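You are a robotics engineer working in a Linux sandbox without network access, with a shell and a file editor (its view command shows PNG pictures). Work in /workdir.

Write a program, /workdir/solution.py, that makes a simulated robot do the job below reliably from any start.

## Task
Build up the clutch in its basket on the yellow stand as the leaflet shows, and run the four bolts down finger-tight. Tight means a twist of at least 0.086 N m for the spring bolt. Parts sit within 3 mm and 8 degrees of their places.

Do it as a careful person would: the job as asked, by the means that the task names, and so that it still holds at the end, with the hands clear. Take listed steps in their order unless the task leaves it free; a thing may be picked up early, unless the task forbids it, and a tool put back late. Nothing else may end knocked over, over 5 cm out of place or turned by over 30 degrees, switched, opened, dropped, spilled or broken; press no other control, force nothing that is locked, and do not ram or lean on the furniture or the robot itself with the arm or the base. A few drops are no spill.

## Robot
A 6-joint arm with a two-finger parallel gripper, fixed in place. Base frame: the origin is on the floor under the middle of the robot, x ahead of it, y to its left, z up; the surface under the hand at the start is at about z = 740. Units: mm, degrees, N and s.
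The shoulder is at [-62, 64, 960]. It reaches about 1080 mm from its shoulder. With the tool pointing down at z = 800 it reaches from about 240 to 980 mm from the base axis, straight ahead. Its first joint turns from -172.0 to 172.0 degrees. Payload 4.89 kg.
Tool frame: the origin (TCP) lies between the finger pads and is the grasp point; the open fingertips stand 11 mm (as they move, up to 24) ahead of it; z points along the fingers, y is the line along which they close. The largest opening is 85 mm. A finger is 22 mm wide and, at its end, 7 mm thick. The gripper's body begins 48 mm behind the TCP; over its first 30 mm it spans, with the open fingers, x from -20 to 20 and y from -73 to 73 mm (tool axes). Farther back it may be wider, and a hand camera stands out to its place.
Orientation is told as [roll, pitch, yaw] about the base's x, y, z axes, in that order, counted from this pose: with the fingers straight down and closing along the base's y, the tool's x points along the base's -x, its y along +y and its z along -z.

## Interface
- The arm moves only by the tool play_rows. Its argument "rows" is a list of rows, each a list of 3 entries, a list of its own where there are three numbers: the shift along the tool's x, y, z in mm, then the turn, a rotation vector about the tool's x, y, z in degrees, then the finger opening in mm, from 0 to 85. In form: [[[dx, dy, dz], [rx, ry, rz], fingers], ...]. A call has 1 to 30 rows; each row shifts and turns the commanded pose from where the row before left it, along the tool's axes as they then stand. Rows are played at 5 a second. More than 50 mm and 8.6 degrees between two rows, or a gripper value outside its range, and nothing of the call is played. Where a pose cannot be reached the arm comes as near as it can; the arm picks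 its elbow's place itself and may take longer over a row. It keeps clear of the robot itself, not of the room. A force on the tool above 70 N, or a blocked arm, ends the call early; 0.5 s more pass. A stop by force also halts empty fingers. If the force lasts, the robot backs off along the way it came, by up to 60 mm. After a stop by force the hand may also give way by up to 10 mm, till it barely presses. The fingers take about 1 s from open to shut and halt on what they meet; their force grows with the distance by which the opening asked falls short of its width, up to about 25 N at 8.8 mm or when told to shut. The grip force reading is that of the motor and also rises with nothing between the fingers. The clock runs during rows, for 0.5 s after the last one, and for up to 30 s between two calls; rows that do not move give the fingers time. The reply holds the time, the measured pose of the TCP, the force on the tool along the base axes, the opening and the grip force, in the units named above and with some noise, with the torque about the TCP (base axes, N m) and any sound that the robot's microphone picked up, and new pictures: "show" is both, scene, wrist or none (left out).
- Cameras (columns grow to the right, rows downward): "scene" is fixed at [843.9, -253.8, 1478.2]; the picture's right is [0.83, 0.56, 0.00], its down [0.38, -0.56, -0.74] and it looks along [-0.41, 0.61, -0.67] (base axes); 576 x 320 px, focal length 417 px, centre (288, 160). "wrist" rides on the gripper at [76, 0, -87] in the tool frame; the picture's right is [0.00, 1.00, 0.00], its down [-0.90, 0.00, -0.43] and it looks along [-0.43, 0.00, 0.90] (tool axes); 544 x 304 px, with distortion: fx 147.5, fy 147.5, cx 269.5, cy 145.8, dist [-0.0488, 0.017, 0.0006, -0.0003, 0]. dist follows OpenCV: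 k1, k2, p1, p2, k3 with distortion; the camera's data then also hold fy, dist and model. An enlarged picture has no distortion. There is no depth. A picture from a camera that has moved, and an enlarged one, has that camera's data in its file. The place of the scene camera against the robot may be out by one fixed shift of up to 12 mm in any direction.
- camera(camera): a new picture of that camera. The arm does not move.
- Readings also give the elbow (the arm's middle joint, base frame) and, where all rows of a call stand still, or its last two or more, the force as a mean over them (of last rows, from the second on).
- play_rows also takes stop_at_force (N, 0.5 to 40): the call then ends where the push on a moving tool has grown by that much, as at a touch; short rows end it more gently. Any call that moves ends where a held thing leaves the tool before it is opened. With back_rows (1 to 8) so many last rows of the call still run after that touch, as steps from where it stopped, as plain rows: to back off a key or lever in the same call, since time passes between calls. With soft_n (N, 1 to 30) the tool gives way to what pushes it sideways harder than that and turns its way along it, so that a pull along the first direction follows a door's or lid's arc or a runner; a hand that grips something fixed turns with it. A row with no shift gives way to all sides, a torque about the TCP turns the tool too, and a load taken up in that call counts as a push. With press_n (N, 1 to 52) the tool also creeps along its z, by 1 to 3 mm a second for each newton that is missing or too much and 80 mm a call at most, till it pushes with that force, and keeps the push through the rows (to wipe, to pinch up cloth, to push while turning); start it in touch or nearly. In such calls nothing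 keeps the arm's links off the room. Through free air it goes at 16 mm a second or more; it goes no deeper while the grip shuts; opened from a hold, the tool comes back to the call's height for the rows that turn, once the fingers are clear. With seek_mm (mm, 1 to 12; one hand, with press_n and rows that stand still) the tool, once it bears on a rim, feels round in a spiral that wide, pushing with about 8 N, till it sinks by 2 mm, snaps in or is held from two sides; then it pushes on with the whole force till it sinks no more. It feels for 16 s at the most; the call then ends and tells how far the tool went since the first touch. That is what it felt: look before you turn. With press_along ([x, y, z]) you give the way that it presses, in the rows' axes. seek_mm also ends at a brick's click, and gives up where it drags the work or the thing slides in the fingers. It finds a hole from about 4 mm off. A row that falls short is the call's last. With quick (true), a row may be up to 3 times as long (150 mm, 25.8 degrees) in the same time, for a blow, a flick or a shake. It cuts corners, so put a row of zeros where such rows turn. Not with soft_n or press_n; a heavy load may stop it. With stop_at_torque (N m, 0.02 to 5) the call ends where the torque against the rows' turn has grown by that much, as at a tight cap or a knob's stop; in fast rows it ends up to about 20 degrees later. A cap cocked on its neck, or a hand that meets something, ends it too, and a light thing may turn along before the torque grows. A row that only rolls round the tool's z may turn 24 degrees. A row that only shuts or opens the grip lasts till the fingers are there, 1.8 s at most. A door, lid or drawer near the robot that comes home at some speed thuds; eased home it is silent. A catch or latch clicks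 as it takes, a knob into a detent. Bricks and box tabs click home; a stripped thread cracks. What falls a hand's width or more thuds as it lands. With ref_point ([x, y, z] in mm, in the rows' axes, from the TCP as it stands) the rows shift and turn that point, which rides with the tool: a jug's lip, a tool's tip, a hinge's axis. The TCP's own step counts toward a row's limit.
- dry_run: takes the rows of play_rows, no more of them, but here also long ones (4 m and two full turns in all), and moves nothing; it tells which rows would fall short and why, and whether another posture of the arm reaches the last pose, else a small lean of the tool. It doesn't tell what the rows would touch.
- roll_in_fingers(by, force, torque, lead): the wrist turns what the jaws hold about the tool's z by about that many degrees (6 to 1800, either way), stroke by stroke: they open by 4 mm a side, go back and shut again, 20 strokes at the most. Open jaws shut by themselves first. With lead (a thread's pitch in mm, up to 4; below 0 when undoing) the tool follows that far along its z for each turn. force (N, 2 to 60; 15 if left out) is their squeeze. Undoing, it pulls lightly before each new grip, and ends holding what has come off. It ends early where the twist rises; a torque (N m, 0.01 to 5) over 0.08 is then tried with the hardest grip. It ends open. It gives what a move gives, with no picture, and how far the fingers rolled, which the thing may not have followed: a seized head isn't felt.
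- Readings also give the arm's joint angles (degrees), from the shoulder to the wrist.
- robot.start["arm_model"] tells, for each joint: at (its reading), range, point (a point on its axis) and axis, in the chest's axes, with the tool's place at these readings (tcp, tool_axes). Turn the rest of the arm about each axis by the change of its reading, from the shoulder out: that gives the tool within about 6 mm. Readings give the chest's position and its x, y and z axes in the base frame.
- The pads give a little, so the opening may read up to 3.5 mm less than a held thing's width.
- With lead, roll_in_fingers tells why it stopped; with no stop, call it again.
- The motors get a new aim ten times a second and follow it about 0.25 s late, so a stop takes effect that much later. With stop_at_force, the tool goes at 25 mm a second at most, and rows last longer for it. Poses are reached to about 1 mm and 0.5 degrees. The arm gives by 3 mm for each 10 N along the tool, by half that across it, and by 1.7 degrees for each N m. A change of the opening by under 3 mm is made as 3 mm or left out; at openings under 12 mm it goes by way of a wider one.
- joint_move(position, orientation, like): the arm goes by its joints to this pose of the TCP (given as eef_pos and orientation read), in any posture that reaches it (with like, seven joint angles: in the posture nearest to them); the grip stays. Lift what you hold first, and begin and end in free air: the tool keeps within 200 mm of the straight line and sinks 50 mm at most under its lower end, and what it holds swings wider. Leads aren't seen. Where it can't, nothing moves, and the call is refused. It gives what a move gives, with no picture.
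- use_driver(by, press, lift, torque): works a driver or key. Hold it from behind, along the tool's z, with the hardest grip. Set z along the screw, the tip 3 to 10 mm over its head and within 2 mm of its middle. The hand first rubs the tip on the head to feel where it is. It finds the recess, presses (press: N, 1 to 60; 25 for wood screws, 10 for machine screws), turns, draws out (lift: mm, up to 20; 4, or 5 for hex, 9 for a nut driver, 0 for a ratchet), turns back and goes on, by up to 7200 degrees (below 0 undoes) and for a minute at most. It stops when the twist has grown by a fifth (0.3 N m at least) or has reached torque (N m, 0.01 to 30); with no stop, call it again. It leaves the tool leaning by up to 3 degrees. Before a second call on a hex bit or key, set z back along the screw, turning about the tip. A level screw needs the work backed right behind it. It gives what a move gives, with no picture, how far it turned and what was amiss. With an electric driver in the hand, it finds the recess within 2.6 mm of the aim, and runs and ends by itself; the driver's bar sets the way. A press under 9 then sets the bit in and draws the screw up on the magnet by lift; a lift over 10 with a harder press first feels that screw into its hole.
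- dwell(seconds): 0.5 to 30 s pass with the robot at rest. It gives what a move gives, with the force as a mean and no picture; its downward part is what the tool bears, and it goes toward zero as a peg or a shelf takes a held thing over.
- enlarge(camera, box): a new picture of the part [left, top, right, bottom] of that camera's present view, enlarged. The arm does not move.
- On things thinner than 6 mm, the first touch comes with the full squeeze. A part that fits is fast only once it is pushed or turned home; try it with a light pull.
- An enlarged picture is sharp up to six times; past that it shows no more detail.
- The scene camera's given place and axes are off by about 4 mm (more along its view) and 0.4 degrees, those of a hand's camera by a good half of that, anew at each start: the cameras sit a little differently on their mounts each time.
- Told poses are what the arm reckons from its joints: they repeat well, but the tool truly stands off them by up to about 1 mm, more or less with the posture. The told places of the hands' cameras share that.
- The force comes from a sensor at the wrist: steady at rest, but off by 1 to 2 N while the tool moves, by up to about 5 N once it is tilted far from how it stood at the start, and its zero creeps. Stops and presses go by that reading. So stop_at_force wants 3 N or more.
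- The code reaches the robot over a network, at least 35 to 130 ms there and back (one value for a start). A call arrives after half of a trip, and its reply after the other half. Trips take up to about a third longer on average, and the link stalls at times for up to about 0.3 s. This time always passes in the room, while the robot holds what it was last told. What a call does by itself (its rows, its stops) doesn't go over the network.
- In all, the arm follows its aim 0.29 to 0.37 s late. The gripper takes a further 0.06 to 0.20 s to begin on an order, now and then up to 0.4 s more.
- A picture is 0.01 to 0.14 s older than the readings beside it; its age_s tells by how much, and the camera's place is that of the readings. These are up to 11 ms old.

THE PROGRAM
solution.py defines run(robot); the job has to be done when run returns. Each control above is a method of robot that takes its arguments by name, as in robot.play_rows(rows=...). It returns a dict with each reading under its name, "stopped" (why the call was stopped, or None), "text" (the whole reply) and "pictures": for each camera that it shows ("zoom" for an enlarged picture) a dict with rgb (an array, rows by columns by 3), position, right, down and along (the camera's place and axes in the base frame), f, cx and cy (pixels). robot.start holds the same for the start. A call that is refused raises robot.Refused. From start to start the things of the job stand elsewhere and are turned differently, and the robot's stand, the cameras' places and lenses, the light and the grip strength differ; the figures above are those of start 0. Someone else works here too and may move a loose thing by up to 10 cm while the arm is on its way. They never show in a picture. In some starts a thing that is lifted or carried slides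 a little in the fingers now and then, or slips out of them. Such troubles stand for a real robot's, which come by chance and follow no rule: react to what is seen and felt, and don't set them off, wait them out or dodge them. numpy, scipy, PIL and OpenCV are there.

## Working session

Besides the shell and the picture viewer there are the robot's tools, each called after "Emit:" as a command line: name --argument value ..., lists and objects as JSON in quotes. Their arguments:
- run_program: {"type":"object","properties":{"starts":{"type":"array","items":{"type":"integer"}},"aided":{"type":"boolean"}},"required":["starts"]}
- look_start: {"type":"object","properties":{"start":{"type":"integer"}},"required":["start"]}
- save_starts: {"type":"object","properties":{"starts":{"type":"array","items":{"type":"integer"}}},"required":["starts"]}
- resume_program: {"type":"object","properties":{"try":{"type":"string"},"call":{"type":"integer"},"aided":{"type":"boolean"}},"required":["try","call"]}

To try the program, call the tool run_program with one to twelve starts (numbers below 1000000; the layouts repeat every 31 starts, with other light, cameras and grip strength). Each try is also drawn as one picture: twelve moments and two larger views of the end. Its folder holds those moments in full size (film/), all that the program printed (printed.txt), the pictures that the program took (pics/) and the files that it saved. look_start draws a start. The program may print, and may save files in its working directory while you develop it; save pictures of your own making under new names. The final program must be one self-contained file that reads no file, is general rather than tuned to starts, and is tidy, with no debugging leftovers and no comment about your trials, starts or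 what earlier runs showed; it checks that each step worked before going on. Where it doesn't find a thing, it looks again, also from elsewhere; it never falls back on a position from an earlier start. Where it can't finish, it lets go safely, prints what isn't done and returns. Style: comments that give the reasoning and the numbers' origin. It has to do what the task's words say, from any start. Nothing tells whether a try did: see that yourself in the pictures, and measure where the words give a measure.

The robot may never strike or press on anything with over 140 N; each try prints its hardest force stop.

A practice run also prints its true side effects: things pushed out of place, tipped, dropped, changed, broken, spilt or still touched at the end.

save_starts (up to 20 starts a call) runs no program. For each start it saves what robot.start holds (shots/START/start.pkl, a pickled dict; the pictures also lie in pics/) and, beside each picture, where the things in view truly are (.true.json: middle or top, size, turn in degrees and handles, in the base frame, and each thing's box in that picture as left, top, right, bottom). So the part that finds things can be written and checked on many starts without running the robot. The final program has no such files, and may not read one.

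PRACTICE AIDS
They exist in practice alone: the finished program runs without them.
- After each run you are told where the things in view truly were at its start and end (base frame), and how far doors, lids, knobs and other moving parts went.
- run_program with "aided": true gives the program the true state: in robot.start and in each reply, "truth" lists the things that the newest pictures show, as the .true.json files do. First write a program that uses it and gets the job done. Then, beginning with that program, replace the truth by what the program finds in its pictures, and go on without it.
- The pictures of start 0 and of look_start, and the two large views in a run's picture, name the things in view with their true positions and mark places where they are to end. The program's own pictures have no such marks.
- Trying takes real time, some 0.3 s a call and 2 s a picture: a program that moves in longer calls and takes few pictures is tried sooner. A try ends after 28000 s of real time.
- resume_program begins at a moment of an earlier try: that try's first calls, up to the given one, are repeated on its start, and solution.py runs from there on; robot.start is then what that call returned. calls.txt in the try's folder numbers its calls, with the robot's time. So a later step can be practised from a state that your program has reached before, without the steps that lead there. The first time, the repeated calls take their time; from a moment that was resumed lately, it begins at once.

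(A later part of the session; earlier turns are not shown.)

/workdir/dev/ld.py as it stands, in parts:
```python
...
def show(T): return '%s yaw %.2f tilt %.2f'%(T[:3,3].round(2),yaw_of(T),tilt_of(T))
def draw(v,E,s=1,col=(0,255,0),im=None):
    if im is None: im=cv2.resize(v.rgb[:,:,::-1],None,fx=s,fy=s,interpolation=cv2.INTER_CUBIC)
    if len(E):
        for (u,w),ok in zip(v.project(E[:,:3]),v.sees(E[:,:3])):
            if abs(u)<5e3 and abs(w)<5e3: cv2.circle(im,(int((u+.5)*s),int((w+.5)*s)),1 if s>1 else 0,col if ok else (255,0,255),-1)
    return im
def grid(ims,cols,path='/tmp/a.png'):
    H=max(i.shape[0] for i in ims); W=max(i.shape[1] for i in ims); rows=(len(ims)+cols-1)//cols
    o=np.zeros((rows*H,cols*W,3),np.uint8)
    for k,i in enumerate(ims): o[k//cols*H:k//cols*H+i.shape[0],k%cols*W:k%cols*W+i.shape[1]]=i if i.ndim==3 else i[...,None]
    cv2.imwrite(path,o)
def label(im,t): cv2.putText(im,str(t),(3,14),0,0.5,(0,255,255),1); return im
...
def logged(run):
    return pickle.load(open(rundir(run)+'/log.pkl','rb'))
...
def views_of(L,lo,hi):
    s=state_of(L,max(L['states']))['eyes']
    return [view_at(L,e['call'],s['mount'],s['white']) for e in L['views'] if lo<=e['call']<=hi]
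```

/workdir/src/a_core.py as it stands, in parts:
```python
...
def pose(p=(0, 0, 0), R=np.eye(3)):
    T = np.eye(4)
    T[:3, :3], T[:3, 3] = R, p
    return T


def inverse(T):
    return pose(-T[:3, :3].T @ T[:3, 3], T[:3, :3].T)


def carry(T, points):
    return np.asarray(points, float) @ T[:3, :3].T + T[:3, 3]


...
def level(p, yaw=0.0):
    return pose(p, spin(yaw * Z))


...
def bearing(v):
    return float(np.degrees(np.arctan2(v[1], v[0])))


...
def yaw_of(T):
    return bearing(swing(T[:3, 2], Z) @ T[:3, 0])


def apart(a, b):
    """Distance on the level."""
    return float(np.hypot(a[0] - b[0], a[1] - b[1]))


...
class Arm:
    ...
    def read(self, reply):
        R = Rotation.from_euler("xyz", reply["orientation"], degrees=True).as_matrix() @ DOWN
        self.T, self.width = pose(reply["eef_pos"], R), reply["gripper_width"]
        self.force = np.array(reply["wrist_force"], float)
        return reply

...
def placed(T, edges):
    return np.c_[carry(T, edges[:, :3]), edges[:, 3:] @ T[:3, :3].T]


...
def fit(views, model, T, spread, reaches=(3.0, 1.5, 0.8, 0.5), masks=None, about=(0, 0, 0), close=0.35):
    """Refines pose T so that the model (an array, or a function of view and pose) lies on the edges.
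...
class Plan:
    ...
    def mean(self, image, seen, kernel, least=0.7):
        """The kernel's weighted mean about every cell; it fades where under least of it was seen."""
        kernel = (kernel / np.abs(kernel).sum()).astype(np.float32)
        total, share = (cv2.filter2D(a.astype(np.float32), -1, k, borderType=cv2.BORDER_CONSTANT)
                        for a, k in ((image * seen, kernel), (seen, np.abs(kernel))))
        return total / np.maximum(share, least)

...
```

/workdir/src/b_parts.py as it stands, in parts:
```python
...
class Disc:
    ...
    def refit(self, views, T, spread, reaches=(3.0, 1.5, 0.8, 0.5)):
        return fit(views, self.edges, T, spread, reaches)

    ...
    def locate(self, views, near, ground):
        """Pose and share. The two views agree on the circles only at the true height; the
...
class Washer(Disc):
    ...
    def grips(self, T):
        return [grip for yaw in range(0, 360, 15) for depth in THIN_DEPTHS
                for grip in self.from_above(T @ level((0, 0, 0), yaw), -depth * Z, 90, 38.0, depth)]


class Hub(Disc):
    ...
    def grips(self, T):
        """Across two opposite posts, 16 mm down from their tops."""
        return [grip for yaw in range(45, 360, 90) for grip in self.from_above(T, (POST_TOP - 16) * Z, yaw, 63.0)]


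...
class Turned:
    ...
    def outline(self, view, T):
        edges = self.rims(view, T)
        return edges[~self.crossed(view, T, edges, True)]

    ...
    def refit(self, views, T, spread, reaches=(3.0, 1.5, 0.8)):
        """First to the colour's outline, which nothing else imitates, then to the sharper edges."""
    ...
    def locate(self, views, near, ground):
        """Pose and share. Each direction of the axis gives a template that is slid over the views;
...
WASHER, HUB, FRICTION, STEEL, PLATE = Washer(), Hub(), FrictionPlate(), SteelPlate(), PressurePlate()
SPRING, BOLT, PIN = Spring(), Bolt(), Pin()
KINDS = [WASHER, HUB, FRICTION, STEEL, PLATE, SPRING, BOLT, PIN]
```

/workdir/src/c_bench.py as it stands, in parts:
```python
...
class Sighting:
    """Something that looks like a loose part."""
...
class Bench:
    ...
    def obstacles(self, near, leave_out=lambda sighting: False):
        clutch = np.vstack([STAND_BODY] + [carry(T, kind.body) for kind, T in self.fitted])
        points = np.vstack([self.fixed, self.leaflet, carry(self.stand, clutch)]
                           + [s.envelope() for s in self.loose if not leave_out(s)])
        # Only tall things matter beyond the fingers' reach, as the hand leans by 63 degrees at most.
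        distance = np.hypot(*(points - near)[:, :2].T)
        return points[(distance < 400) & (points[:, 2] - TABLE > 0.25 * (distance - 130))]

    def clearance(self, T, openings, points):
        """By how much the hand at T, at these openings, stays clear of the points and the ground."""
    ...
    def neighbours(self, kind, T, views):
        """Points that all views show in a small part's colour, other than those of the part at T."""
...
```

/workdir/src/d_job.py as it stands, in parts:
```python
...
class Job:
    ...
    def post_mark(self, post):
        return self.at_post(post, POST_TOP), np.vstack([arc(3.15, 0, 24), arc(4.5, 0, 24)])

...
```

```bash
cd /workdir; sed -n '/STEP 11/,$p' runs/015_start1/printed.txt | grep -vE "ROLL|in hand|aim off|picked" | sed -E 's/ \| last refit.*//; s/-> \[[^]]*\] //' | cut -c1-135
```

```text
[297 586] == STEP 11 fit a spring cpu 66
[303 601]  locate spring [851. 424.] y-1.6 t92.2 mid [855.2 427.3 748.1] 0.96 TRUE [854.0, 428.0, 748.0] y94.0 t90 z[737.0, 760.0]
[303 601]  grip yaw 4 lean 30 w17.6 seat False merit 1.7 H [-13.1   0.   29.3] askew 58
[314 631]    feel True went 2.8 of 9.0 [-0.8  0.5  1.8]
[316 634]  set down [231.  409.6 759.7] lean -58
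[322 644]  locate spring [231. 410.] y0.9 t0.3 mid [232.3 409.7 761.2] 1.00 TRUE [231.0, 410.0, 761.0] y-165.0 t180 z[749.0, 773.0]
[322 644]  grip yaw 45 lean -0 w17.6 seat True merit 2.8 H [ 0.  -0.  38.2] askew 0
[336 670]    feel True went 7.9 of 32.0 [-0.4  0.  -0.1]
[341 678]    feel True went 29.4 of 32.0 [0.  0.8 1.1]
[341 678]  inserted [18.  18.  53.4] y135.0 t0.3 left 0.4
[344 681]  confirmed spring [435.1 531.9 792.9] y126.1 t0.2 1.00 TRUE [434.0, 532.0, 805.0] y-175.0 t180 z[793.0, 817.0]
[344 681] == STEP 12 fit a spring cpu 70
[350 689]  locate spring [445. 319.] y0.8 t0.1 mid [443.7 318.6 751.8] 1.00 TRUE [443.0, 319.0, 752.0] y24.0 t0 z[740.0, 764.0]
[350 689]  grip yaw 30 lean -0 w17.6 seat True merit 2.8 H [-0.  -0.  38.2] askew 0
[361 712]    feel True went 7.7 of 32.0 [-0.4  0.4  0.8]
[368 722]    feel True went 8.3 of 32.0 [0.6 0.2 1.3]
[371 727]    feel True went 7.8 of 32.0 [0.2 0.  0.6]
[376 734]    feel True went 7.9 of 32.0 [-0.4 -0.1  1.1]
[379 739]    feel True went 8.0 of 32.0 [-0.8  0.7  0.7]
[384 746]    feel True went 8.4 of 32.0 [-0.6  0.2  0.5]
[387 751]    feel True went 9.2 of 32.0 [ 0.   0.1 -0.3]
[390 756]    feel True went 8.4 of 32.0 [-1.  -0.1  0.8]
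[391 758] TROUBLE the spring does not go on
Trying again: the spring does not go on.
[395 771]    feel True went 4.3 of 9.0 [-0.7 -0.3  1. ]
[397 775]  set down [596.4 513.8 760.5] lean -1
[403 784]  locate spring [596. 514.] y5.0 t0.4 mid [595.6 512.6 761.4] 1.00 TRUE [595.0, 513.0, 761.0] y30.0 t0 z[749.0, 773.0]
[403 784]  grip yaw 30 lean -0 w17.6 seat True merit 2.8 H [ 0.1 -0.  38.2] askew 0
[414 807]    feel True went 8.9 of 32.0 [-0.7 -0.5  1.3]
[421 817]    feel True went 8.3 of 32.0 [-0.3  0.2  0.6]
[424 821]    feel True went 7.1 of 32.0 [-0.3  0.3  0.8]
[428 827]    feel True went 8.2 of 32.0 [-0.5 -0.3  0.6]
[431 832]    feel True went 7.0 of 32.0 [ 0.  -0.2  0.4]
[435 838]    feel True went 7.5 of 32.0 [-0.6  0.3  0.7]
[440 846]    feel True went 7.9 of 32.0 [-0.5  0.3 -0.1]
[443 850]    feel True went 7.5 of 32.0 [-0.8  0.1  0.9]
[444 852] TROUBLE the spring does not go on
Trying again: the spring does not go on.
[448 865]    feel True went 3.5 of 9.0 [-0.6  0.   0.5]
[450 868]  set down [596.1 513.5 761.1] lean -1
[456 877]  locate spring [596. 514.] y1.9 t0.4 mid [595.7 512.8 760.8] 1.00 TRUE [595.0, 513.0, 761.0] y30.0 t0 z[749.0, 773.0]
[456 877]  grip yaw 30 lean -0 w17.6 seat True merit 2.8 H [ 0.1  0.  38.2] askew 0
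[466 899]    feel True went 9.0 of 32.0 [-0.4  0.2  0.4]
[471 906]    feel True went 9.0 of 32.0 [-0.4 -0.1  1. ]
[475 912]    feel True went 8.9 of 32.0 [-0.5  0.3  1. ]
[478 917]    feel True went 8.2 of 32.0 [-1.  -0.3  0.7]
[482 923]    feel True went 8.2 of 32.0 [-0.1  0.1  0.6]
[485 928]    feel True went 7.9 of 32.0 [ 0.  -0.3  0.6]
[489 935]    feel True went 30.3 of 32.0 [-0.2  0.   0.7]
[489 935]  inserted [-20.   19.1  52.6] y-134.8 t0.3 left -0.4
[492 939]  confirmed spring [399.5 538.2 792.6] y-143.9 t0.1 1.00 TRUE [399.0, 539.0, 805.0] y126.0 t0 z[793.0, 817.0]
[492 939] == STEP 13 fit a spring cpu 78
[498 948]  locate spring [400. 328.] y0.8 t0.1 mid [400.9 329.  752.1] 1.00 TRUE [400.0, 329.0, 752.0] y94.0 t0 z[740.0, 764.0]
[498 948]  grip yaw 30 lean -0 w17.6 seat True merit 2.8 H [-0.   0.  38.2] askew 0
[511 974]    feel True went 29.0 of 32.0 [0.  0.  1.2]
[511 974]  inserted [-18.  -17.8  53.4] y135.1 t0.2 left 0.4
[514 977]  confirmed spring [393.7 501.8 793.1] y-54.0 t0.3 1.00 TRUE [393.0, 502.0, 805.0] y100.0 t0 z[793.0, 817.0]
[514 977] == STEP 14 fit a spring cpu 80
[520 986]  locate spring [599. 400.] y2.0 t0.4 mid [597.6 399.3 761.1] 1.00 TRUE [597.0, 400.0, 761.0] y36.0 t0 z[749.0, 773.0]
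[520 986]  grip yaw 45 lean -0 w17.6 seat True merit 2.6 H [-3.9 -0.  38.2] askew 0
[531 1011]    feel True went 29.5 of 32.0 [-0.4  0.8  0.8]
[531 1011]  inserted [ 17.6 -18.1  53.6] y-134.8 t0.2 left 0.6
[534 1015]  confirmed spring [430.7 495.7 793. ] y36.1 t0.4 1.00 TRUE [430.0, 496.0, 805.0] y127.0 t0 z[793.0, 817.0]
[534 1015] == STEP 15 set a bolt in its post cpu 82
[540 1025]  locate bolt [635. 352.] y29.6 t110.1 mid [630.3 350.8 758.8] 0.87 TRUE [629.0, 352.0, 759.0] y-35.0 t109 z[742.0, 775.0]
[540 1025]  grip yaw 15 lean -0 w18.8 seat False merit 1.2 H [14.  -2.5 13.9] askew 110
[550 1053]    feel True went 4.3 of 9.0 [-0.7  0.2  0.6]
[552 1056]  set down [232.8 340.3 759. ] lean -0
[558 1065]  locate bolt [233. 340.] y40.8 t109.9 mid [232.9 340.1 758.7] 0.90 TRUE [232.0, 341.0, 759.0] y-20.0 t109 z[742.0, 775.0]
[558 1065]  grip yaw 40 lean -10 w13.0 seat False merit 0.6 H [29.5  0.  17.7] askew 100
[569 1090]    feel True went 2.5 of 9.0 [-0.5  0.9  0. ]
[571 1093]  set down [231. 411. 757.] lean 35
[577 1102]  locate bolt [231. 411.] y62.6 t61.0 mid [232.2 409.5 756.6] 0.90 TRUE [231.0, 410.0, 757.0] y-66.0 t63 z[739.0, 774.0]
[577 1102]  grip yaw 59 lean -50 w13.0 seat True merit 1.6 H [ 4.  -0.  42.7] askew 11
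[591 1130]    feel True went 12.3 of 23.0 [0.1 0.6 1.2]
[591 1130]  inserted [18.8 18.8 69.8] y135.1 t0.3 left -2.2
[594 1134]  confirmed bolt [436.2 532.4 808.9] y125.5 t0.3 0.58 TRUE [435.0, 533.0, 822.0] y-108.0 t0 z[809.0, 835.0]
[594 1134] == STEP 16 run a bolt down cpu 92
[603 1302] == STEP 17 set a bolt in its post cpu 92
[609 1310]  locate bolt [549. 334.] y26.3 t110.1 mid [549.2 339.3 758.8] 0.86 TRUE [678.0, 482.0, 759.0] y134.0 t109 z[742.0, 775.0]
[609 1310]  grip yaw 87 lean 40 w6.0 seat False merit -2.6 H [ 1.5  0.  24. ] askew 70
[620 1338]    feel True went 3.5 of 9.0 [-0.8  2.5  0. ]
[622 1341]  set down [595.8 513.8 758.7] lean 39
[628 1352]  locate bolt [596. 514.] y57.9 t110.2 mid [597.1 512.2 758.8] 0.87 TRUE [678.0, 482.0, 759.0] y134.0 t109 z[742.0, 775.0]
[628 1352]  grip yaw -240 lean 10 w13.0 seat False merit 0.6 H [-29.5   0.   17.6] askew 100
[637 1376]    feel True went 0.1 of 9.0 [ 0.2 -0.5  1.5]
[639 1380]  set down [595.7 513.8 759.8] lean -35
[645 1390]  locate bolt [596. 514.] y21.7 t62.7 mid [597.  515.2 756.4] 0.88 TRUE [678.0, 482.0, 759.0] y134.0 t109 z[742.0, 775.0]
[645 1390]  grip yaw -58 lean -50 w13.0 seat True merit 1.6 H [ 4.6  0.  42.6] askew 13
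[655 1416]    feel True went 12.6 of 23.0 [-1.   0.3  0.7]
[655 1416]  inserted [-18.2 -18.   69.9] y135.2 t0.2 left -2.1
[658 1419]  confirmed bolt [393.6 502.  808.8] y-53.7 t0.1 0.87 TRUE [435.0, 533.0, 816.0] y-70.0 t0 z[803.0, 829.0]
[658 1419] == STEP 18 run a bolt down cpu 100
[667 1589] == STEP 19 set a bolt in its post cpu 101
[673 1598]  locate bolt [687. 372.] y64.5 t107.2 mid [684.9 376.6 758.4] 0.89 TRUE [678.0, 482.0, 759.0] y134.0 t109 z[742.0, 775.0]
[673 1598]  grip yaw -54 lean -10 w13.0 seat False merit 0.6 H [29.6  0.  18.7] askew 97
[685 1628]    feel True went 0.0 of 9.0 [-1.   1.5 -0.3]
[687 1632]  set down [596.  513.5 758.9] lean 32
[693 1642]  locate bolt [596. 513.] y37.3 t62.6 mid [596.7 511.8 756.7] 0.88 TRUE [678.0, 482.0, 759.0] y134.0 t109 z[742.0, 775.0]
[693 1642]  grip yaw -235 lean -50 w13.0 seat True merit 1.6 H [ 4.5  0.  42.6] askew 13
[702 1663] TROUBLE the bolt has slid in the fingers
Trying again: the bolt has slid in the fingers.
[706 1674]    feel True went 2.1 of 9.0 [-0.8  0.7  1.4]
[708 1678]  set down [231.5 409.9 757.1] lean -52
[714 1687]  locate bolt [232. 410.] y31.4 t61.7 mid [233.3 410.2 756.3] 0.88 TRUE [435.0, 533.0, 816.0] y-70.0 t0 z[803.0, 829.0]
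[714 1687]  grip yaw 58 lean -50 w13.0 seat True merit 1.6 H [ 4.2  0.  42.7] askew 12
[726 1713]    feel True went 7.3 of 23.0 [-0.4  0.5  0.9]
[733 1723]    feel True went 14.3 of 23.0 [-1.3  0.9  0.4]
[733 1723]  inserted [-20.1  19.1  69.3] y-134.4 t0.3 left -2.7
[736 1727]  confirmed bolt [399.3 538.3 808.5] y-143.3 t0.5 0.86 TRUE [435.0, 533.0, 816.0] y-70.0 t0 z[803.0, 829.0]
[736 1727] == STEP 20 run a bolt down cpu 108
[744 1896] == STEP 21 set a bolt in its post cpu 108
[750 1905]  locate bolt [680. 484.] y14.0 t109.7 mid [678.6 480.7 758.9] 0.91 TRUE [678.0, 482.0, 759.0] y134.0 t109 z[742.0, 775.0]
[750 1905]  grip yaw 74 lean -10 w13.0 seat False merit 0.6 H [29.5  0.  17.8] askew 100
[760 1930]    feel True went 1.2 of 9.0 [-1.5  2.2 -0.1]
[762 1933]  set down [596.4 514.9 758.8] lean 35
[768 1944]  locate bolt [596. 515.] y21.5 t61.7 mid [596.7 514.6 756.7] 0.87 TRUE [595.0, 515.0, 757.0] y-81.0 t63 z[741.0, 772.0]
[768 1944]  grip yaw -238 lean -50 w13.0 seat True merit 1.6 H [ 4.2  0.  42.7] askew 12
[778 1966] TROUBLE the bolt has slid in the fingers
Trying again: the bolt has slid in the fingers.
[782 1978]    feel True went 2.7 of 9.0 [-1.3  0.7  1.2]
[784 1982]  set down [230.7 409.4 757.5] lean -53
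[790 1991]  locate bolt [231. 409.] y27.5 t60.2 mid [231.1 410.2 756.5] 0.88 TRUE [230.0, 411.0, 757.0] y-136.0 t63 z[741.0, 772.0]
[790 1991]  grip yaw 67 lean -50 w13.0 seat True merit 2.0 H [ 3.7 -0.  41.8] askew 10
[800 2015]    feel True went 14.2 of 23.0 [-1.2  1.6  0.9]
[800 2015]  inserted [ 18.1 -18.5  69.3] y-134.6 t0.2 left -2.7
[803 2018]  confirmed bolt [429.8 496.4 808.5] y36.8 t0.1 0.80 TRUE [429.0, 497.0, 822.0] y-53.0 t0 z[809.0, 835.0]
[803 2018] == STEP 22 run a bolt down cpu 116
[812 2189] == STEP 23 fit the lifter pin cpu 116
[818 2197]  locate lifter pin [603. 282.] y-4.8 t0.7 mid [602.3 280.3 751.5] 0.85 TRUE [601.0, 281.0, 751.0] y7.0 t0 z[740.0, 762.0]
[818 2197]  grip yaw 15 lean -0 w16.0 seat True merit 1.4 H [-0.2 -0.  40.2] askew 1
[828 2218]    feel True went 11.1 of 12.0 [-0.6  1.3  0.6]
[828 2218]  inserted [-0.5 -0.2 64.8] y-179.7 t0.1 left 1.8
[834 2230] TROUBLE the lifter pin is not seen in its place
Trying again: the lifter pin is not seen in its place.
[841 2238]  locate lifter pin [456. 594.] y1.6 t29.1 mid [440.5 578.6 752.5] 0.16 TRUE [413.0, 518.0, 806.0] y69.0 t0 z[795.0, 817.0]
[841 2238] TROUBLE no lifter pin is where one was seen
Trying again: no lifter pin is where one was seen.
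[854 2259] survey lift(960,373 0.39) lift(607,363 0.36) leaflet
[861 2275]  locate lifter pin [961. 373.] y-1.1 t79.2 mid [973.7 374.2 741. ] 0.20 TRUE [413.0, 518.0, 806.0] y69.0 t0 z[795.0, 817.0]
[861 2275] TROUBLE no lifter pin is where one was seen
Stopped, as no lifter pin is where one was seen. Not done: fit the lifter pin.
[863 2280] END
```

```bash
cd /workdir; sed -n '/STEP 4/,/STEP 10/p' runs/015_start1/printed.txt | sed -E 's/ \| last refit.*//' | cut -c1-175 | sed -n '14,62p'; grep -E "^\[(35[0-9]|36[0-9]|4[01][0-9]|46[0-9]) " runs/015_start1/printed.txt | grep -E "in hand|aim off"
```

```text
[117 243]   in hand moved [-1.04  0.08 -0.57] [0.3 0.1 0.2] share 0.99
[117 243]   aim off [ 0.07 -0.22 -0.  ] share 0.78
[120 248]  inserted [-0.1 -0.7 56.1] y0.4 t0.2 left 0.8
[126 261]  confirmed steel plate [413.7 517.7 775.6] y-9.9 t0.5 0.75 TRUE [413.0, 518.0, 776.0] y-10.0 t0 z[775.0, 777.0]
[126 261] == STEP 6 fit a friction plate cpu 31
[132 269]  locate friction plate [ 68. 497.] -> [ 66.3 498.3 756.2] y1.9 t0.0 mid [ 66.3 498.3 757.7] 0.91 TRUE [65.0, 498.0, 758.0] y2.0 t0 z[757.0, 760.0]
[132 269]  grip yaw -268 lean -0 w18.0 seat True merit 2.0 H [  0.  -50.3  22.2] askew 0
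[136 278] TROUBLE the fingers met something on their way to the friction plate
Trying again: the fingers met something on their way to the friction plate.
[143 288]  locate friction plate [ 72. 345.] -> [ 71.1 348.1 756.3] y1.8 t0.1 mid [ 71.1 348.1 757.8] 0.89 TRUE [70.0, 349.0, 758.0] y2.0 t0 z[757.0, 760.0]
[143 288]  grip yaw -268 lean -0 w18.0 seat True merit 2.0 H [ -0.  -50.3  22.2] askew 0
[151 304]  picked w17.0 [ 0.   0.1 -0.6]
[153 310]   in hand moved [-0.93 -0.48 -0.34] [0.8 0.1 0.8] share 0.92
[153 310]   aim off [-0.04 -0.14  0.  ] share 0.81
[156 315]  inserted [-0.4 -0.6 51.3] y-0.3 t0.1 left 1.0
[162 328]  confirmed friction plate [414.7 518.  777. ] y-9.3 t0.2 0.83 TRUE [414.0, 519.0, 778.0] y-9.0 t0 z[777.0, 780.0]
[162 328] == STEP 7 fit a steel plate cpu 34
[168 337]  locate steel plate [758. 363.] -> [758.1 363.9 757.1] y0.0 t0.1 mid [758.1 363.9 758.1] 0.97 TRUE [757.0, 365.0, 758.0] y0.0 t0 z[757.0, 759.0]
[168 337]  grip yaw 0 lean -0 w14.2 seat True merit -0.6 H [ 0.  45.2 24.9] askew 0
[175 351] TROUBLE the fingers did not close on the steel plate
Trying again: the fingers did not close on the steel plate.
[189 372] survey fric(66,498 0.94) stee(756,350 0.81) pres(608,512 1.14) spri(849,425 0.96) spri(444,318 0.92) spri(400,328 0.86) spri(601,398 0.78) bolt(687,372 0.91) bolt(67
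[195 391]  locate steel plate [757. 351.] -> [757.3 351.8 757. ] y0.4 t0.2 mid [757.3 351.8 758. ] 0.97 TRUE [756.0, 353.0, 758.0] y0.0 t0 z[757.0, 759.0]
[195 391]  grip yaw 0 lean -0 w14.2 seat True merit 2.0 H [ 0.  45.2 22.3] askew 0
[202 405]  picked w13.3 [-0.2  0.4 -0.6]
[204 411]   in hand moved [-0.22 -0.58 -0.28] [-0.2  0.1  0.1] share 0.99
[204 411]   aim off [ 0.03 -0.45  0.  ] share 0.81
[208 417]  inserted [ 0.2 -0.6 55.3] y90.4 t0.2 left 0.0
[214 430]  confirmed steel plate [414.2 517.3 780.7] y-7.8 t0.0 0.84 TRUE [413.0, 518.0, 781.0] y82.0 t0 z[780.0, 782.0]
[214 430] == STEP 8 fit a friction plate cpu 48
[220 439]  locate friction plate [ 67. 499.] -> [ 66.4 498.1 756.4] y1.8 t0.2 mid [ 66.4 498.1 757.9] 0.90 TRUE [65.0, 498.0, 758.0] y2.0 t0 z[757.0, 760.0]
[220 439]  grip yaw -268 lean -0 w18.0 seat True merit 2.0 H [ 0.  50.3 22.2] askew 0
[226 451]  picked w17.0 [-0.5 -0.2 -0.9]
[228 457]   in hand moved [-0.69  0.06  0.01] [ 0.1  0.1 -1. ] share 0.90
[228 457]   aim off [ 0.26 -0.27  0.  ] share 0.76
[232 463]  inserted [-0.  -0.2 50.3] y-0.1 t0.0 left -0.4
[238 476]  confirmed friction plate [415.1 517.5 782.1] y-8.9 t0.1 0.85 TRUE [414.0, 518.0, 783.0] y-9.0 t0 z[782.0, 785.0]
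[238 476] == STEP 9 fit the pressure plate cpu 49
[244 485]  locate pressure plate [609. 513.] -> [608.5 514.  749.1] y0.0 t0.2 mid [608.5 514.  760.1] 0.93 TRUE [607.0, 515.0, 760.0] y0.0 t0 z[749.0, 771.0]
[244 485]  grip yaw 0 lean -0 w22.0 seat True merit 0.0 H [ 0.  0. 35.] askew 0
[246 491] TROUBLE the pressure plate has moved
Trying again: the pressure plate has moved.
[259 509] survey pres(584,532 1.05) spri(595,393 0.88) spri(401,332 0.83) spri(852,430 0.82) spri(443,322 0.81) bolt(686,372 0.86) bolt(680,486 0.85) bolt(549,334 0.75) bolt(6
[266 528]  locate pressure plate [584. 533.] -> [584.9 533.5 748.8] y-0.5 t0.1 mid [584.9 533.5 759.8] 0.93 TRUE [584.0, 534.0, 760.0] y-1.0 t0 z[749.0, 771.0]
[266 528]  grip yaw -1 lean -0 w22.0 seat True merit 0.0 H [ 0.  0. 35.] askew 0
[273 542]  picked w21.8 [-0.7  0.3 -1.9]
[275 548]   in hand moved [-0.15 -0.3  -0.01] [-0.   0.4 -0.4] share 0.82
[275 548]   aim off [ 0.03 -0.33 -0.  ] share 0.61
[279 556]    feel True went 38.5 of 40.0 [-0.3  0.1 -0.3]
[358 708]   in hand moved [-0.53  0.04  0.04] [-0.2 -0.7 -0. ] share 0.97
[358 708]   aim off [-0.15 -0.02 -0.  ] share 0.85
[364 716]   in hand moved [-0.14 -0.02  0.04] [-0.2 -0.3  0. ] share 1.00
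[364 716]   aim off [ 0.02 -0.08 -0.  ] share 0.79
[412 803]   in hand moved [-1.47 -0.11  0.02] [ 0.1 -1.2  0. ] share 0.96
[412 803]   aim off [ 0.22  0.08 -0.  ] share 0.92
[417 810]   in hand moved [-0.13 -0.06  0.13] [-0.  -0.7  0. ] share 1.00
[417 810]   aim off [0.1  0.27 0.  ] share 0.77
[464 895]   in hand moved [-1.06  0.15  0.01] [-0.5 -0.9  0. ] share 0.89
[464 895]   aim off [-0.21 -0.02  0.  ] share 0.65
[469 902]   in hand moved [-0.67 -0.02  0.15] [-0.1 -1.5  0. ] share 1.00
[469 902]   aim off [-0.11 -0.29  0.  ] share 0.60
```

```bash
cd /workdir; cat > /tmp/v.py <<'E'
exec(open('/workdir/dev/ld.py').read())
L=logged('015_start3'); V=views_of(L,150,197)
print([e['call'] for e in L['views'] if 150<=e['call']])
ims=[cv2.resize(v.rgb[:,:,::-1],None,fx=1,fy=1) for v in V]
print([i.shape for i in ims])
grid([ims[i] for i in (1,2)],2)
E
python3 /tmp/v.py
```

```text
[155, 162, 170, 172, 174, 176, 183, 190]
[(307, 544, 3), (307, 544, 3), (307, 544, 3), (307, 544, 3), (307, 544, 3), (307, 544, 3), (307, 544, 3), (307, 544, 3)]
```

```bash
cd /workdir; cat >> dev/ld.py <<'E'
def load(L,step):
    d=pickle.loads(L['states'][step]); K={k.name: k for k in KINDS}
    job, arm, eyes, bench, hand=[c.__new__(c) for c in (Job, Arm, Eyes, Bench, Hand)]
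    for o, k in ((job,'job'), (arm,'arm'), (eyes,'eyes'), (bench,'bench'), (hand,'hand')): o.__dict__.update(d[k])
    for k in ('loose', 'doubted'): setattr(bench, k, [Sighting(K[n], s, c) for n, s, c in getattr(bench, k)])
    bench.fitted=[(K[n], T) for n, T in bench.fitted]; bench.fixed=np.float64(bench.fixed)
    eyes.arm=arm; bench.arm=hand.arm=job.arm=arm; bench.eyes=hand.eyes=job.eyes=eyes; hand.bench=job.bench=bench; job.hand=hand
    return job
def bgr(v,s=1): return cv2.resize(v.rgb[:,:,::-1],None,fx=s,fy=s,interpolation=cv2.INTER_CUBIC)
E
cat > /tmp/v.py <<'E'
exec(open('/workdir/dev/ld.py').read())
L=logged('015_start1'); J=load(L,7); b=J.bench; V=views_of(L,163,168)
print([(s.kind.name,s.spot.round()) for s in b.loose])
s=[s for s in b.loose if s.kind is STEEL][0]; b.loose.remove(s)
T,sh=STEEL.locate(V,s.spot,b.ground); T=level(T[:3,3],yaw_of(T)); print(show(T), show(b.boards[1]))
mid=carry(T,STEEL.middle)
N=b.neighbours(STEEL,T,V); O=b.obstacles(mid, lambda s: isinstance(s.kind, Turned) and apart(s.spot, mid) < STEEL.window - 12)
print(len(N), N.mean(0) if len(N) else '')
for g in STEEL.grips(T):
    if g.merit==2: print(g.tool[:3,3].round(), round(bearing(g.tool[:3,1])-90), '%.1f %.1f'%(b.clearance(g.tool,(g.width,g.opening),N),b.clearance(g.tool,(g.width,g.opening),O)))
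E
python3 /tmp/v.py; sed -n '/STEP 6/,/STEP 7/p' runs/015_start1/printed.txt | head -5 | cut -c1-100; sed -n 132,137p runs/015_start1/calls.txt
```

```text
[('steel plate', array([758., 363., 757.])), ('pressure plate', array([608., 515., 757.])), ('spring', array([856., 428., 757.])), ('spring', array([596., 400., 757.])), ('spring', array([443., 316., 757.])), ('spring', array([403., 331., 757.])), ('bolt', array([687., 373., 757.])), ('bolt', array([548., 336., 757.])), ('bolt', array([634., 352., 757.])), ('bolt', array([679., 484., 757.])), ('bolt', array([-93., 555., 757.])), ('lifter pin', array([601., 283., 757.])), ('lifter pin', array([803., 351., 757.]))]
[758.07 363.88 757.06] yaw 0.00 tilt 0.00 [682.79 438.6  739.7 ] yaw -0.01 tilt 0.00
998 [711.95 380.97 759.11]
[758. 319. 779.] 0 396.8 -1.3
[758. 409. 779.] 0 320.6 -1.3
[790. 332. 779.] 45 4.6 -1.6
[726. 396. 779.] 45 323.2 -1.6
[803. 364. 779.] -270 -3.1 10.7
[713. 364. 779.] -270 -5.2 10.7
[790. 396. 779.] -225 9.2 -1.6
[726. 332. 779.] -225 378.5 -1.6
[758. 409. 779.] -180 -inf -inf
[758. 319. 779.] -180 -inf -inf
[726. 396. 779.] -135 -inf -inf
[790. 332. 779.] -135 4.6 -1.6
[713. 364. 779.] -90 -5.2 10.7
[803. 364. 779.] -90 -3.1 10.7
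[726. 332. 779.] -45 378.5 -1.6
[790. 396. 779.] -45 9.2 -1.6
[126 261] == STEP 6 fit a friction plate cpu 31
[132 269]  locate friction plate [ 68. 497.] -> [ 66.3 498.3 756.2] y1.9 t0.0 mid [ 66.3 498.3 757.7
[132 269]  grip yaw -268 lean -0 w18.0 seat True merit 2.0 H [  0.  -50.3  22.2] askew 0
[136 278] TROUBLE the fingers met something on their way to the friction plate | last refit ('fricti
Trying again: the fingers met something on their way to the friction plate.
132 269.3 s enlarge
133 274.3 s play_rows
134 274.4 s enlarge
135 275.7 s play_rows
136 277.8 s play_rows
137 281.1 s play_rows
```

```bash
cd /workdir; cat > /tmp/v.py <<'E'
exec(open('/workdir/dev/ld.py').read())
L=logged('015_start1'); J=load(L,12); b=J.bench
print(show(b.stand), show(J.hub), J.eyes.mount)
ims=[]
for c in (358,412,469):
    v=views_of(L,c,c)[0]
    mark=J.post_mark(1); T0=b.stand@mark[0]
    T,sh=fit([v],mark[1],T0,[1.5,1.5,.01,.01,.01,.3],(3,1.5,.6))
    H0=pose([0,0,38.2],np.array([[0,1,0],[1,0,0],[0,0,-1.]]))
    S,s2=SPRING.refit([v],v.hand@H0,[1.5,1.5,.7,2,2,3])
    print(c,show(T0),show(T),sh,'|',show(S),s2,'hand',v.hand[:3,3].round(1),(inverse(v.hand)@S)[:3,3], v.rgb.shape)
    im=draw(v,placed(T,mark[1]),2); im=draw(v,placed(S,SPRING.outline(v,S)),2,(255,255,0),im); ims.append(im[:,250:850])
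grid(ims,3)
E
python3 /tmp/v.py
```

```text
[414.8  517.64 739.7 ] yaw -9.15 tilt 0.00 [-0.4  -0.35 28.  ] yaw 0.26 tilt 0.00 [-1.01 -2.92 -3.48  0.08 -0.18  0.03]
358 [399.03 538.36 814.7 ] yaw -143.90 tilt 0.00 [398.87 538.35 814.7 ] yaw -143.90 tilt 0.00 0.8541666666666666 | [399.45 537.8  837.67] yaw -144.02 tilt 0.51 0.9666666666666667 hand [399.8 537.  875.8] [-0.78  0.04 38.12] (307, 544, 3)
412 [399.03 538.36 814.7 ] yaw -143.90 tilt 0.00 [399.24 538.44 814.7 ] yaw -143.90 tilt 0.00 0.9166666666666666 | [400.12 538.01 839.69] yaw -144.08 tilt 1.65 0.96 hand [401.3 536.5 877.9] [-1.49 -0.1  38.18] (307, 544, 3)
469 [399.03 538.36 814.7 ] yaw -143.90 tilt 0.00 [398.92 538.08 814.7 ] yaw -143.90 tilt 0.00 0.6041666666666666 | [400.   537.56 838.61] yaw -144.04 tilt 1.39 1.0 hand [400.6 536.4 876.9] [-1.58  0.11 38.28] (307, 544, 3)
```

View /tmp/a.png

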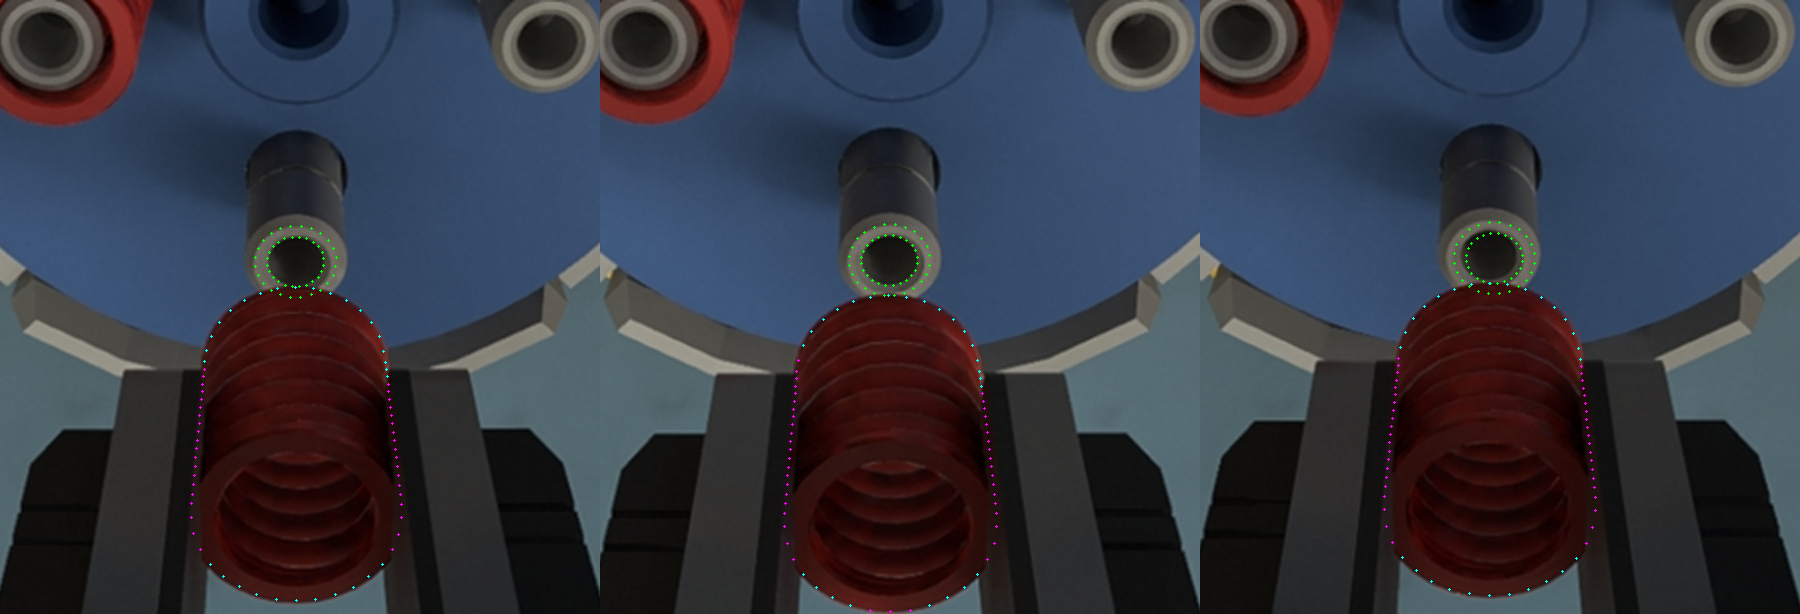

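```bash
cd /workdir; sed -n '150,197p' runs/015_start3/calls.txt | tr '\n' ';' | cut -c1-1500; echo; ls runs/015_start3/film runs/015_start3/pics | tr '\n' ' ' | cut -c1-1200; cat > /tmp/v.py <<'E'
exec(open('/workdir/dev/ld.py').read())
L=logged('015_start3'); V=views_of(L,150,197)
grid([bgr(V[i],1.3) for i in (0,1,6,7)],2)
E
python3 /tmp/v.py
```

```text
150 304.9 s play_rows;151 307.0 s play_rows;152 308.3 s play_rows;153 310.6 s play_rows;154 317.0 s play_rows;155 317.1 s enlarge;156 319.0 s play_rows;157 320.3 s play_rows;158 321.6 s play_rows;159 323.3 s play_rows;160 325.2 s play_rows;161 328.5 s play_rows;162 328.6 s enlarge;163 330.9 s play_rows;164 336.6 s play_rows;165 338.7 s play_rows;166 340.9 s play_rows;167 342.9 s play_rows;168 345.2 s play_rows;169 349.3 s play_rows;170 349.3 s enlarge;171 351.7 s play_rows;172 351.7 s enlarge;173 354.1 s play_rows;174 354.1 s enlarge;175 359.4 s play_rows;176 359.4 s enlarge;177 360.8 s play_rows;178 362.1 s play_rows;179 364.2 s play_rows;180 365.5 s play_rows;181 367.8 s play_rows;182 374.1 s play_rows;183 374.2 s enlarge;184 376.1 s play_rows;185 377.4 s play_rows;186 378.8 s play_rows;187 380.5 s play_rows;188 382.4 s play_rows;189 385.7 s play_rows;190 385.7 s enlarge;191 387.9 s play_rows;192 393.6 s play_rows;193 395.7 s play_rows;194 397.6 s play_rows;195 399.8 s play_rows;196 402.1 s play_rows;197 404.3 s play_rows;

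runs/015_start3/film: 00_0s.png 01_20s.png 02_40s.png 03_90s.png 04_113s.png 05_140s.png 06_177s.png 07_210s.png 08_250s.png 09_294s.png 10_349s.png 11_404s.png  runs/015_start3/pics: 000_scene.json 000_scene.png 000_wrist.json 000_wrist.png 004_zoom.json 004_zoom.png 005_zoom.json 005_zoom.png 007_zoom.json 007_zoom.png 010_zoom.json 010_zoom.png 014_zoom.json 014_zoom.png 016_zoom.json 016_zoom.png 019_zoom.json 019_zoom.png 026_zoom.json 026_zoom.png 027_zoom.json 027_zoom.png 029_zoom.json 029_zoom.png 030_zoom.json 030_zoom.png 033_zoom.json 033_zoom.png 034_zoom.json 034_zoom.png 036_zoom.json 036_zoom.png 037_zoom.json 037_zoom.png 040_zoom.json 040_zoom.png 042_zoom.json 042_zoom.png 044_zoom.json 044_zoom.png 047_zoom.json 047_zoom.png 057_zoom.json 057_zoom.png 067_zoom.json 067_zoom.png 069_zoom.json 069_zoom.png 072_zoom.json 072_zoom.png 074_zoom.json 074_zoom.png 076_zoom.json 076_zoom.png 079_zoom.json 079_zoom.png 088_zoom.json 088_zoom.png 096_zoom.json 096_zoom.png 098_zoom.json 098_zoom.png 100_zoom.json 100_zoom.png 102_zoom.json 102_zoom.png 105_zoom.json 105_zoom.png 107_zoom.json 107_zoom.png 115_zoom.json 115_zoom.png 121_zoom.json 121_zoom.png 124_zoom.json
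```

View /tmp/a.png

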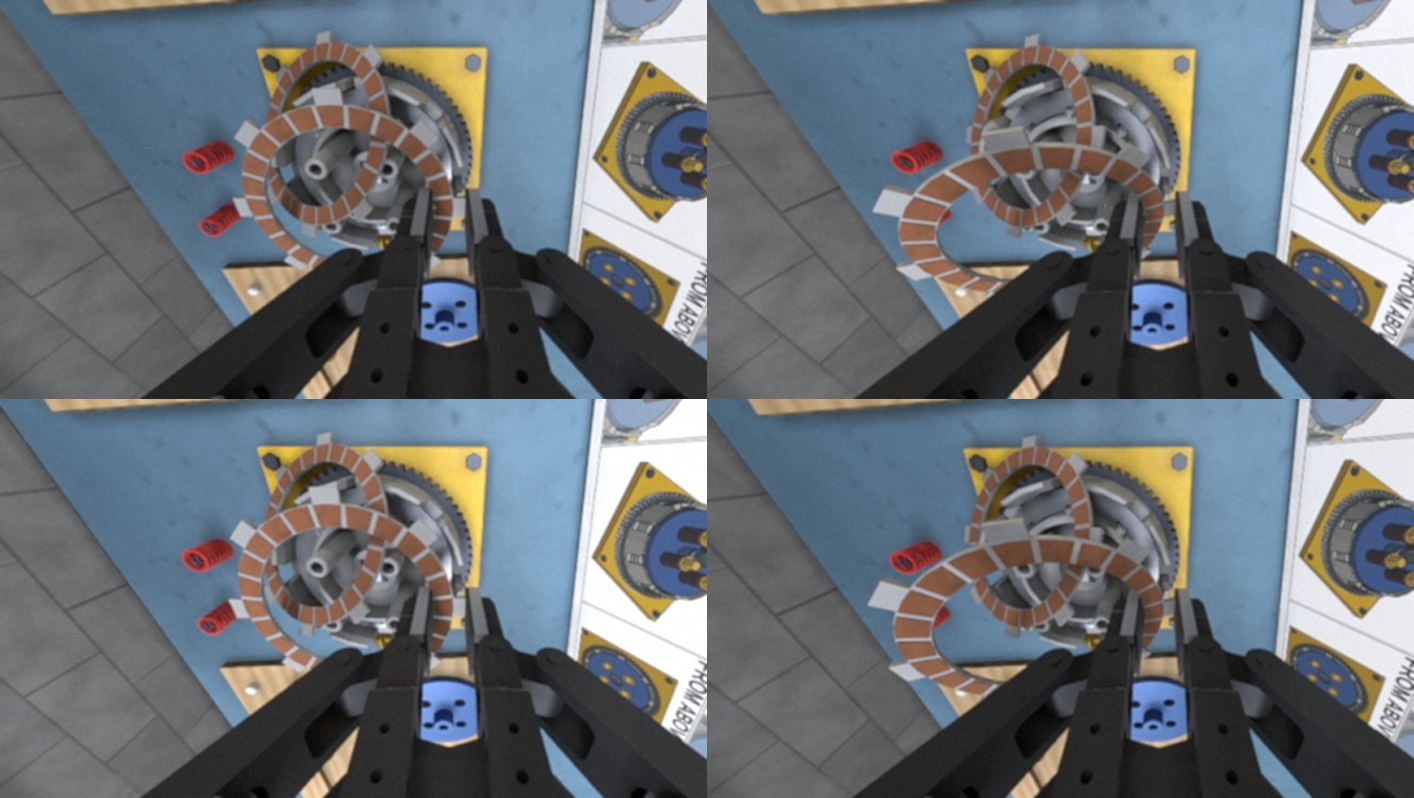

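```bash
cd /workdir; head -42 runs/015_start3/printed.txt | sed -E 's/ \| last refit.*//' | cut -c1-170; sed -n '1,26p' runs/015_start3/calls.txt | tr '\n' ';'
```

```text
[0 0] == STEP 0 find the stand cpu 1
[17 34]    feel True went 11.8 of 20.0 [ 0.6 -0.3  0.6]
[18 36] cal [ 22.7 633.1 740.2] y41.6 t0.0 [ 0.33 -0.29  3.42  0.42  0.24  0.02]
[18 36] == STEP 1 find the parts cpu 2
[30 53] survey thru(-128,422 0.92) hub(27,407 0.93) fric(-130,529 0.78) fric(-235,423 0.63) fric(-127,315 0.62) stee(347,792 1.00) stee(240,900 0.95) pres(135,792 1.10) s
[30 53] == STEP 2 fit the thrust washer cpu 23
[36 84]  locate thrust washer [-128.  423.] -> [-129.4  422.4  757.3] y0.0 t0.3 mid [-129.4  422.4  758.3] 0.83 TRUE [-129.0, 423.0, 758.0] y45.0 t0 z[757.0, 759.0]
[36 84]  grip yaw -270 lean -0 w38.0 seat True merit 2.0 H [ 0.   0.  20.6] askew 0
[44 101]  picked w38.0 [ 0.2  0.1 -1.1]
[46 106]   in hand moved [ 0.44 -0.8   0.14] [ 0.2 -0.4 -0. ] share 0.85
[46 106]   aim off [-0.09 -0.74  0.  ] share 0.83
[50 113]    feel True went 26.4 of 30.0 [0.7 0.7 0.9]
[50 113]  inserted [-0.8 -0.2 28.3] y-44.9 t0.4 left 1.3
[56 125]  confirmed thrust washer [ 20.7 633.3 765.8] y41.6 t0.3 0.89 TRUE [21.0, 634.0, 767.0] y42.0 t0 z[766.0, 768.0]
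[56 125] == STEP 3 fit the hub cpu 25
[62 134]  locate hub [ 28. 407.] -> [ 30.  404.5 749.1] y76.2 t0.1 mid [ 29.9 404.5 772.6] 0.78 TRUE [30.0, 405.0, 772.0] y-14.0 t0 z[749.0, 796.0]
[62 134]  grip yaw 31 lean -0 w63.0 seat True merit 0.0 H [ 0.   0.  48.9] askew 0
[70 151]  picked w63.2 [ 0.3 -0.4 -2.3]
[72 156]   in hand moved [-0.2  -0.64  0.66] [-0.2  0.3 -0.2] share 0.75
[72 156]   aim off [-0.17 -0.52  0.  ] share 0.76
[74 161]  inserted [ 0.1 -0.3 27.4] y90.1 t0.1 left -0.6
[80 172]  confirmed hub [ 21.8 632.9 768. ] y131.6 t0.3 0.81 TRUE [22.0, 634.0, 791.0] y42.0 t0 z[768.0, 815.0]
[80 172] == STEP 4 fit a friction plate cpu 28
[86 180]  locate friction plate [-130.  529.] -> [-129.3  528.3  756.7] y0.0 t0.1 mid [-129.3  528.3  758.2] 0.84 TRUE [-129.0, 529.0, 758.0] y45.0 t0 z[757.0, 760.0]
[86 180]  grip yaw -225 lean -0 w18.0 seat True merit 2.0 H [  0.  -50.3  22.2] askew 0
[92 193]  picked w17.2 [ 0.3  0.4 -0.8]
[94 199]   in hand moved [ 0.51 -1.41  0.3 ] [ 0.3 -0.1  0.1] share 0.91
[94 199]   aim off [-0.55 -0.57  0.  ] share 0.76
[96 203]  inserted [-1.6  0.6 51.9] y-135.1 t0.3 left 0.1
[102 213]  confirmed friction plate [ 22.5 633.1 772.3] y41.4 t0.2 0.68 TRUE [23.0, 634.0, 773.0] y-49.0 t0 z[772.0, 775.0]
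[102 213] == STEP 5 fit a steel plate cpu 30
[108 223]  locate steel plate [347. 793.] -> [347.5 792.7 757. ] y0.0 t0.4 mid [347.5 792.7 758. ] 0.97 TRUE [348.0, 793.0, 758.0] y45.0 t0 z[757.0, 759.0]
[108 223]  grip yaw -225 lean -0 w14.2 seat True merit 2.0 H [-0.  45.2 22.3] askew 0
[114 237]  picked w13.2 [ 0.4 -0.2 -1.4]
[116 243]   in hand moved [ 0.79 -1.12 -0.06] [-0.  -0.  -0.3] share 0.99
[116 243]   aim off [-0.36 -0.51  0.  ] share 0.78
[119 248]  inserted [-1.4  0.  55.2] y-134.7 t0.1 left 0.3
[125 259]  confirmed steel plate [ 22.5 632.  776. ] y131.7 t0.6 0.66 TRUE [23.0, 633.0, 776.0] y-48.0 t0 z[775.0, 777.0]
[125 259] == STEP 6 fit a friction plate cpu 32
[131 267]  locate friction plate [-235.  423.] -> [-235.4  422.3  756.5] y0.0 t0.3 mid [-235.4  422.3  758. ] 0.85 TRUE [-235.0, 423.0, 758.0] y45.0 t0 z[757.0, 760.0]
[131 267]  grip yaw -225 lean -0 w18.0 seat True merit 2.0 H [  0.  -50.3  22.2] askew 0
[137 280]  picked w17.2 [ 0.3  0.2 -0.5]
1 1.3 s play_rows;2 5.2 s play_rows;3 5.2 s enlarge;4 5.8 s enlarge;5 8.9 s play_rows;6 9.0 s enlarge;7 13.3 s play_rows;8 13.4 s enlarge;9 20.1 s play_rows;10 21.0 s play_rows;11 21.1 s enlarge;12 24.2 s play_rows;13 24.3 s enlarge;14 28.4 s play_rows;15 28.5 s enlarge;16 32.0 s play_rows;17 33.6 s play_rows;18 35.7 s play_rows;19 40.4 s play_rows;20 40.4 s enlarge;21 40.5 s enlarge;22 44.5 s play_rows;23 44.5 s enlarge;24 44.6 s enlarge;25 48.5 s play_rows;26 48.6 s enlarge;
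```

```bash
cd /workdir; grep -hE "picked" runs/015_start1/printed.txt | sed -n '14,40p' | cut -c1-30 | tr '\n' ' '; cat > /tmp/v.py <<'E'
exec(open('/workdir/dev/ld.py').read())
L=logged('015_start1'); ims=[]
print([e['call'] for e in L['views'] if 580<=e['call']<800])
for c in (587,652,702,723,778,797):
    v=views_of(L,c-4,c)[-1]
    ims.append(label(bgr(v,1.5)[:,180:640].copy(),c))
grid(ims,3)
E
python3 /tmp/v.py
```

```text
[506 963]  picked w18.1 [ 0.   [526 1000]  picked w16.6 [-0.5 [547 1042]  picked w18.5 [-0.6 [566 1080]  picked w13.7 [-0.4 [585 1118]  picked w13.7 [-0.9 [617 1328]  picked w5.5 [-1.4  [634 1366]  picked w14.1 [-0.7 [651 1405]  picked w11.8 [-1.7 [681 1614]  picked w12.6 [-0.6 [700 1658]  picked w11.8 [ 0.3 [721 1702]  picked w11.8 [-0.6 [757 1920]  picked w12.6 [-0.5 [776 1962]  picked w11.8 [-0.4 [796 2005]  picked w11.8 [-0.4 [824 2210]  picked w15.9 [ 0.2 [587, 594, 605, 607, 609, 611, 624, 626, 628, 630, 641, 643, 645, 647, 653, 658, 669, 671, 673, 675, 689, 691, 693, 695, 702, 710, 712, 714, 716, 723, 729, 736, 746, 748, 750, 752, 764, 766, 768, 770, 778, 786, 788, 790, 792, 798]Traceback (most recent call last):
  File "/tmp/v.py", line 5, in <module>
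    v=views_of(L,c-4,c)[-1]
      ~~~~~~~~~~~~~~~~~^^^^
IndexError: list index out of range
```

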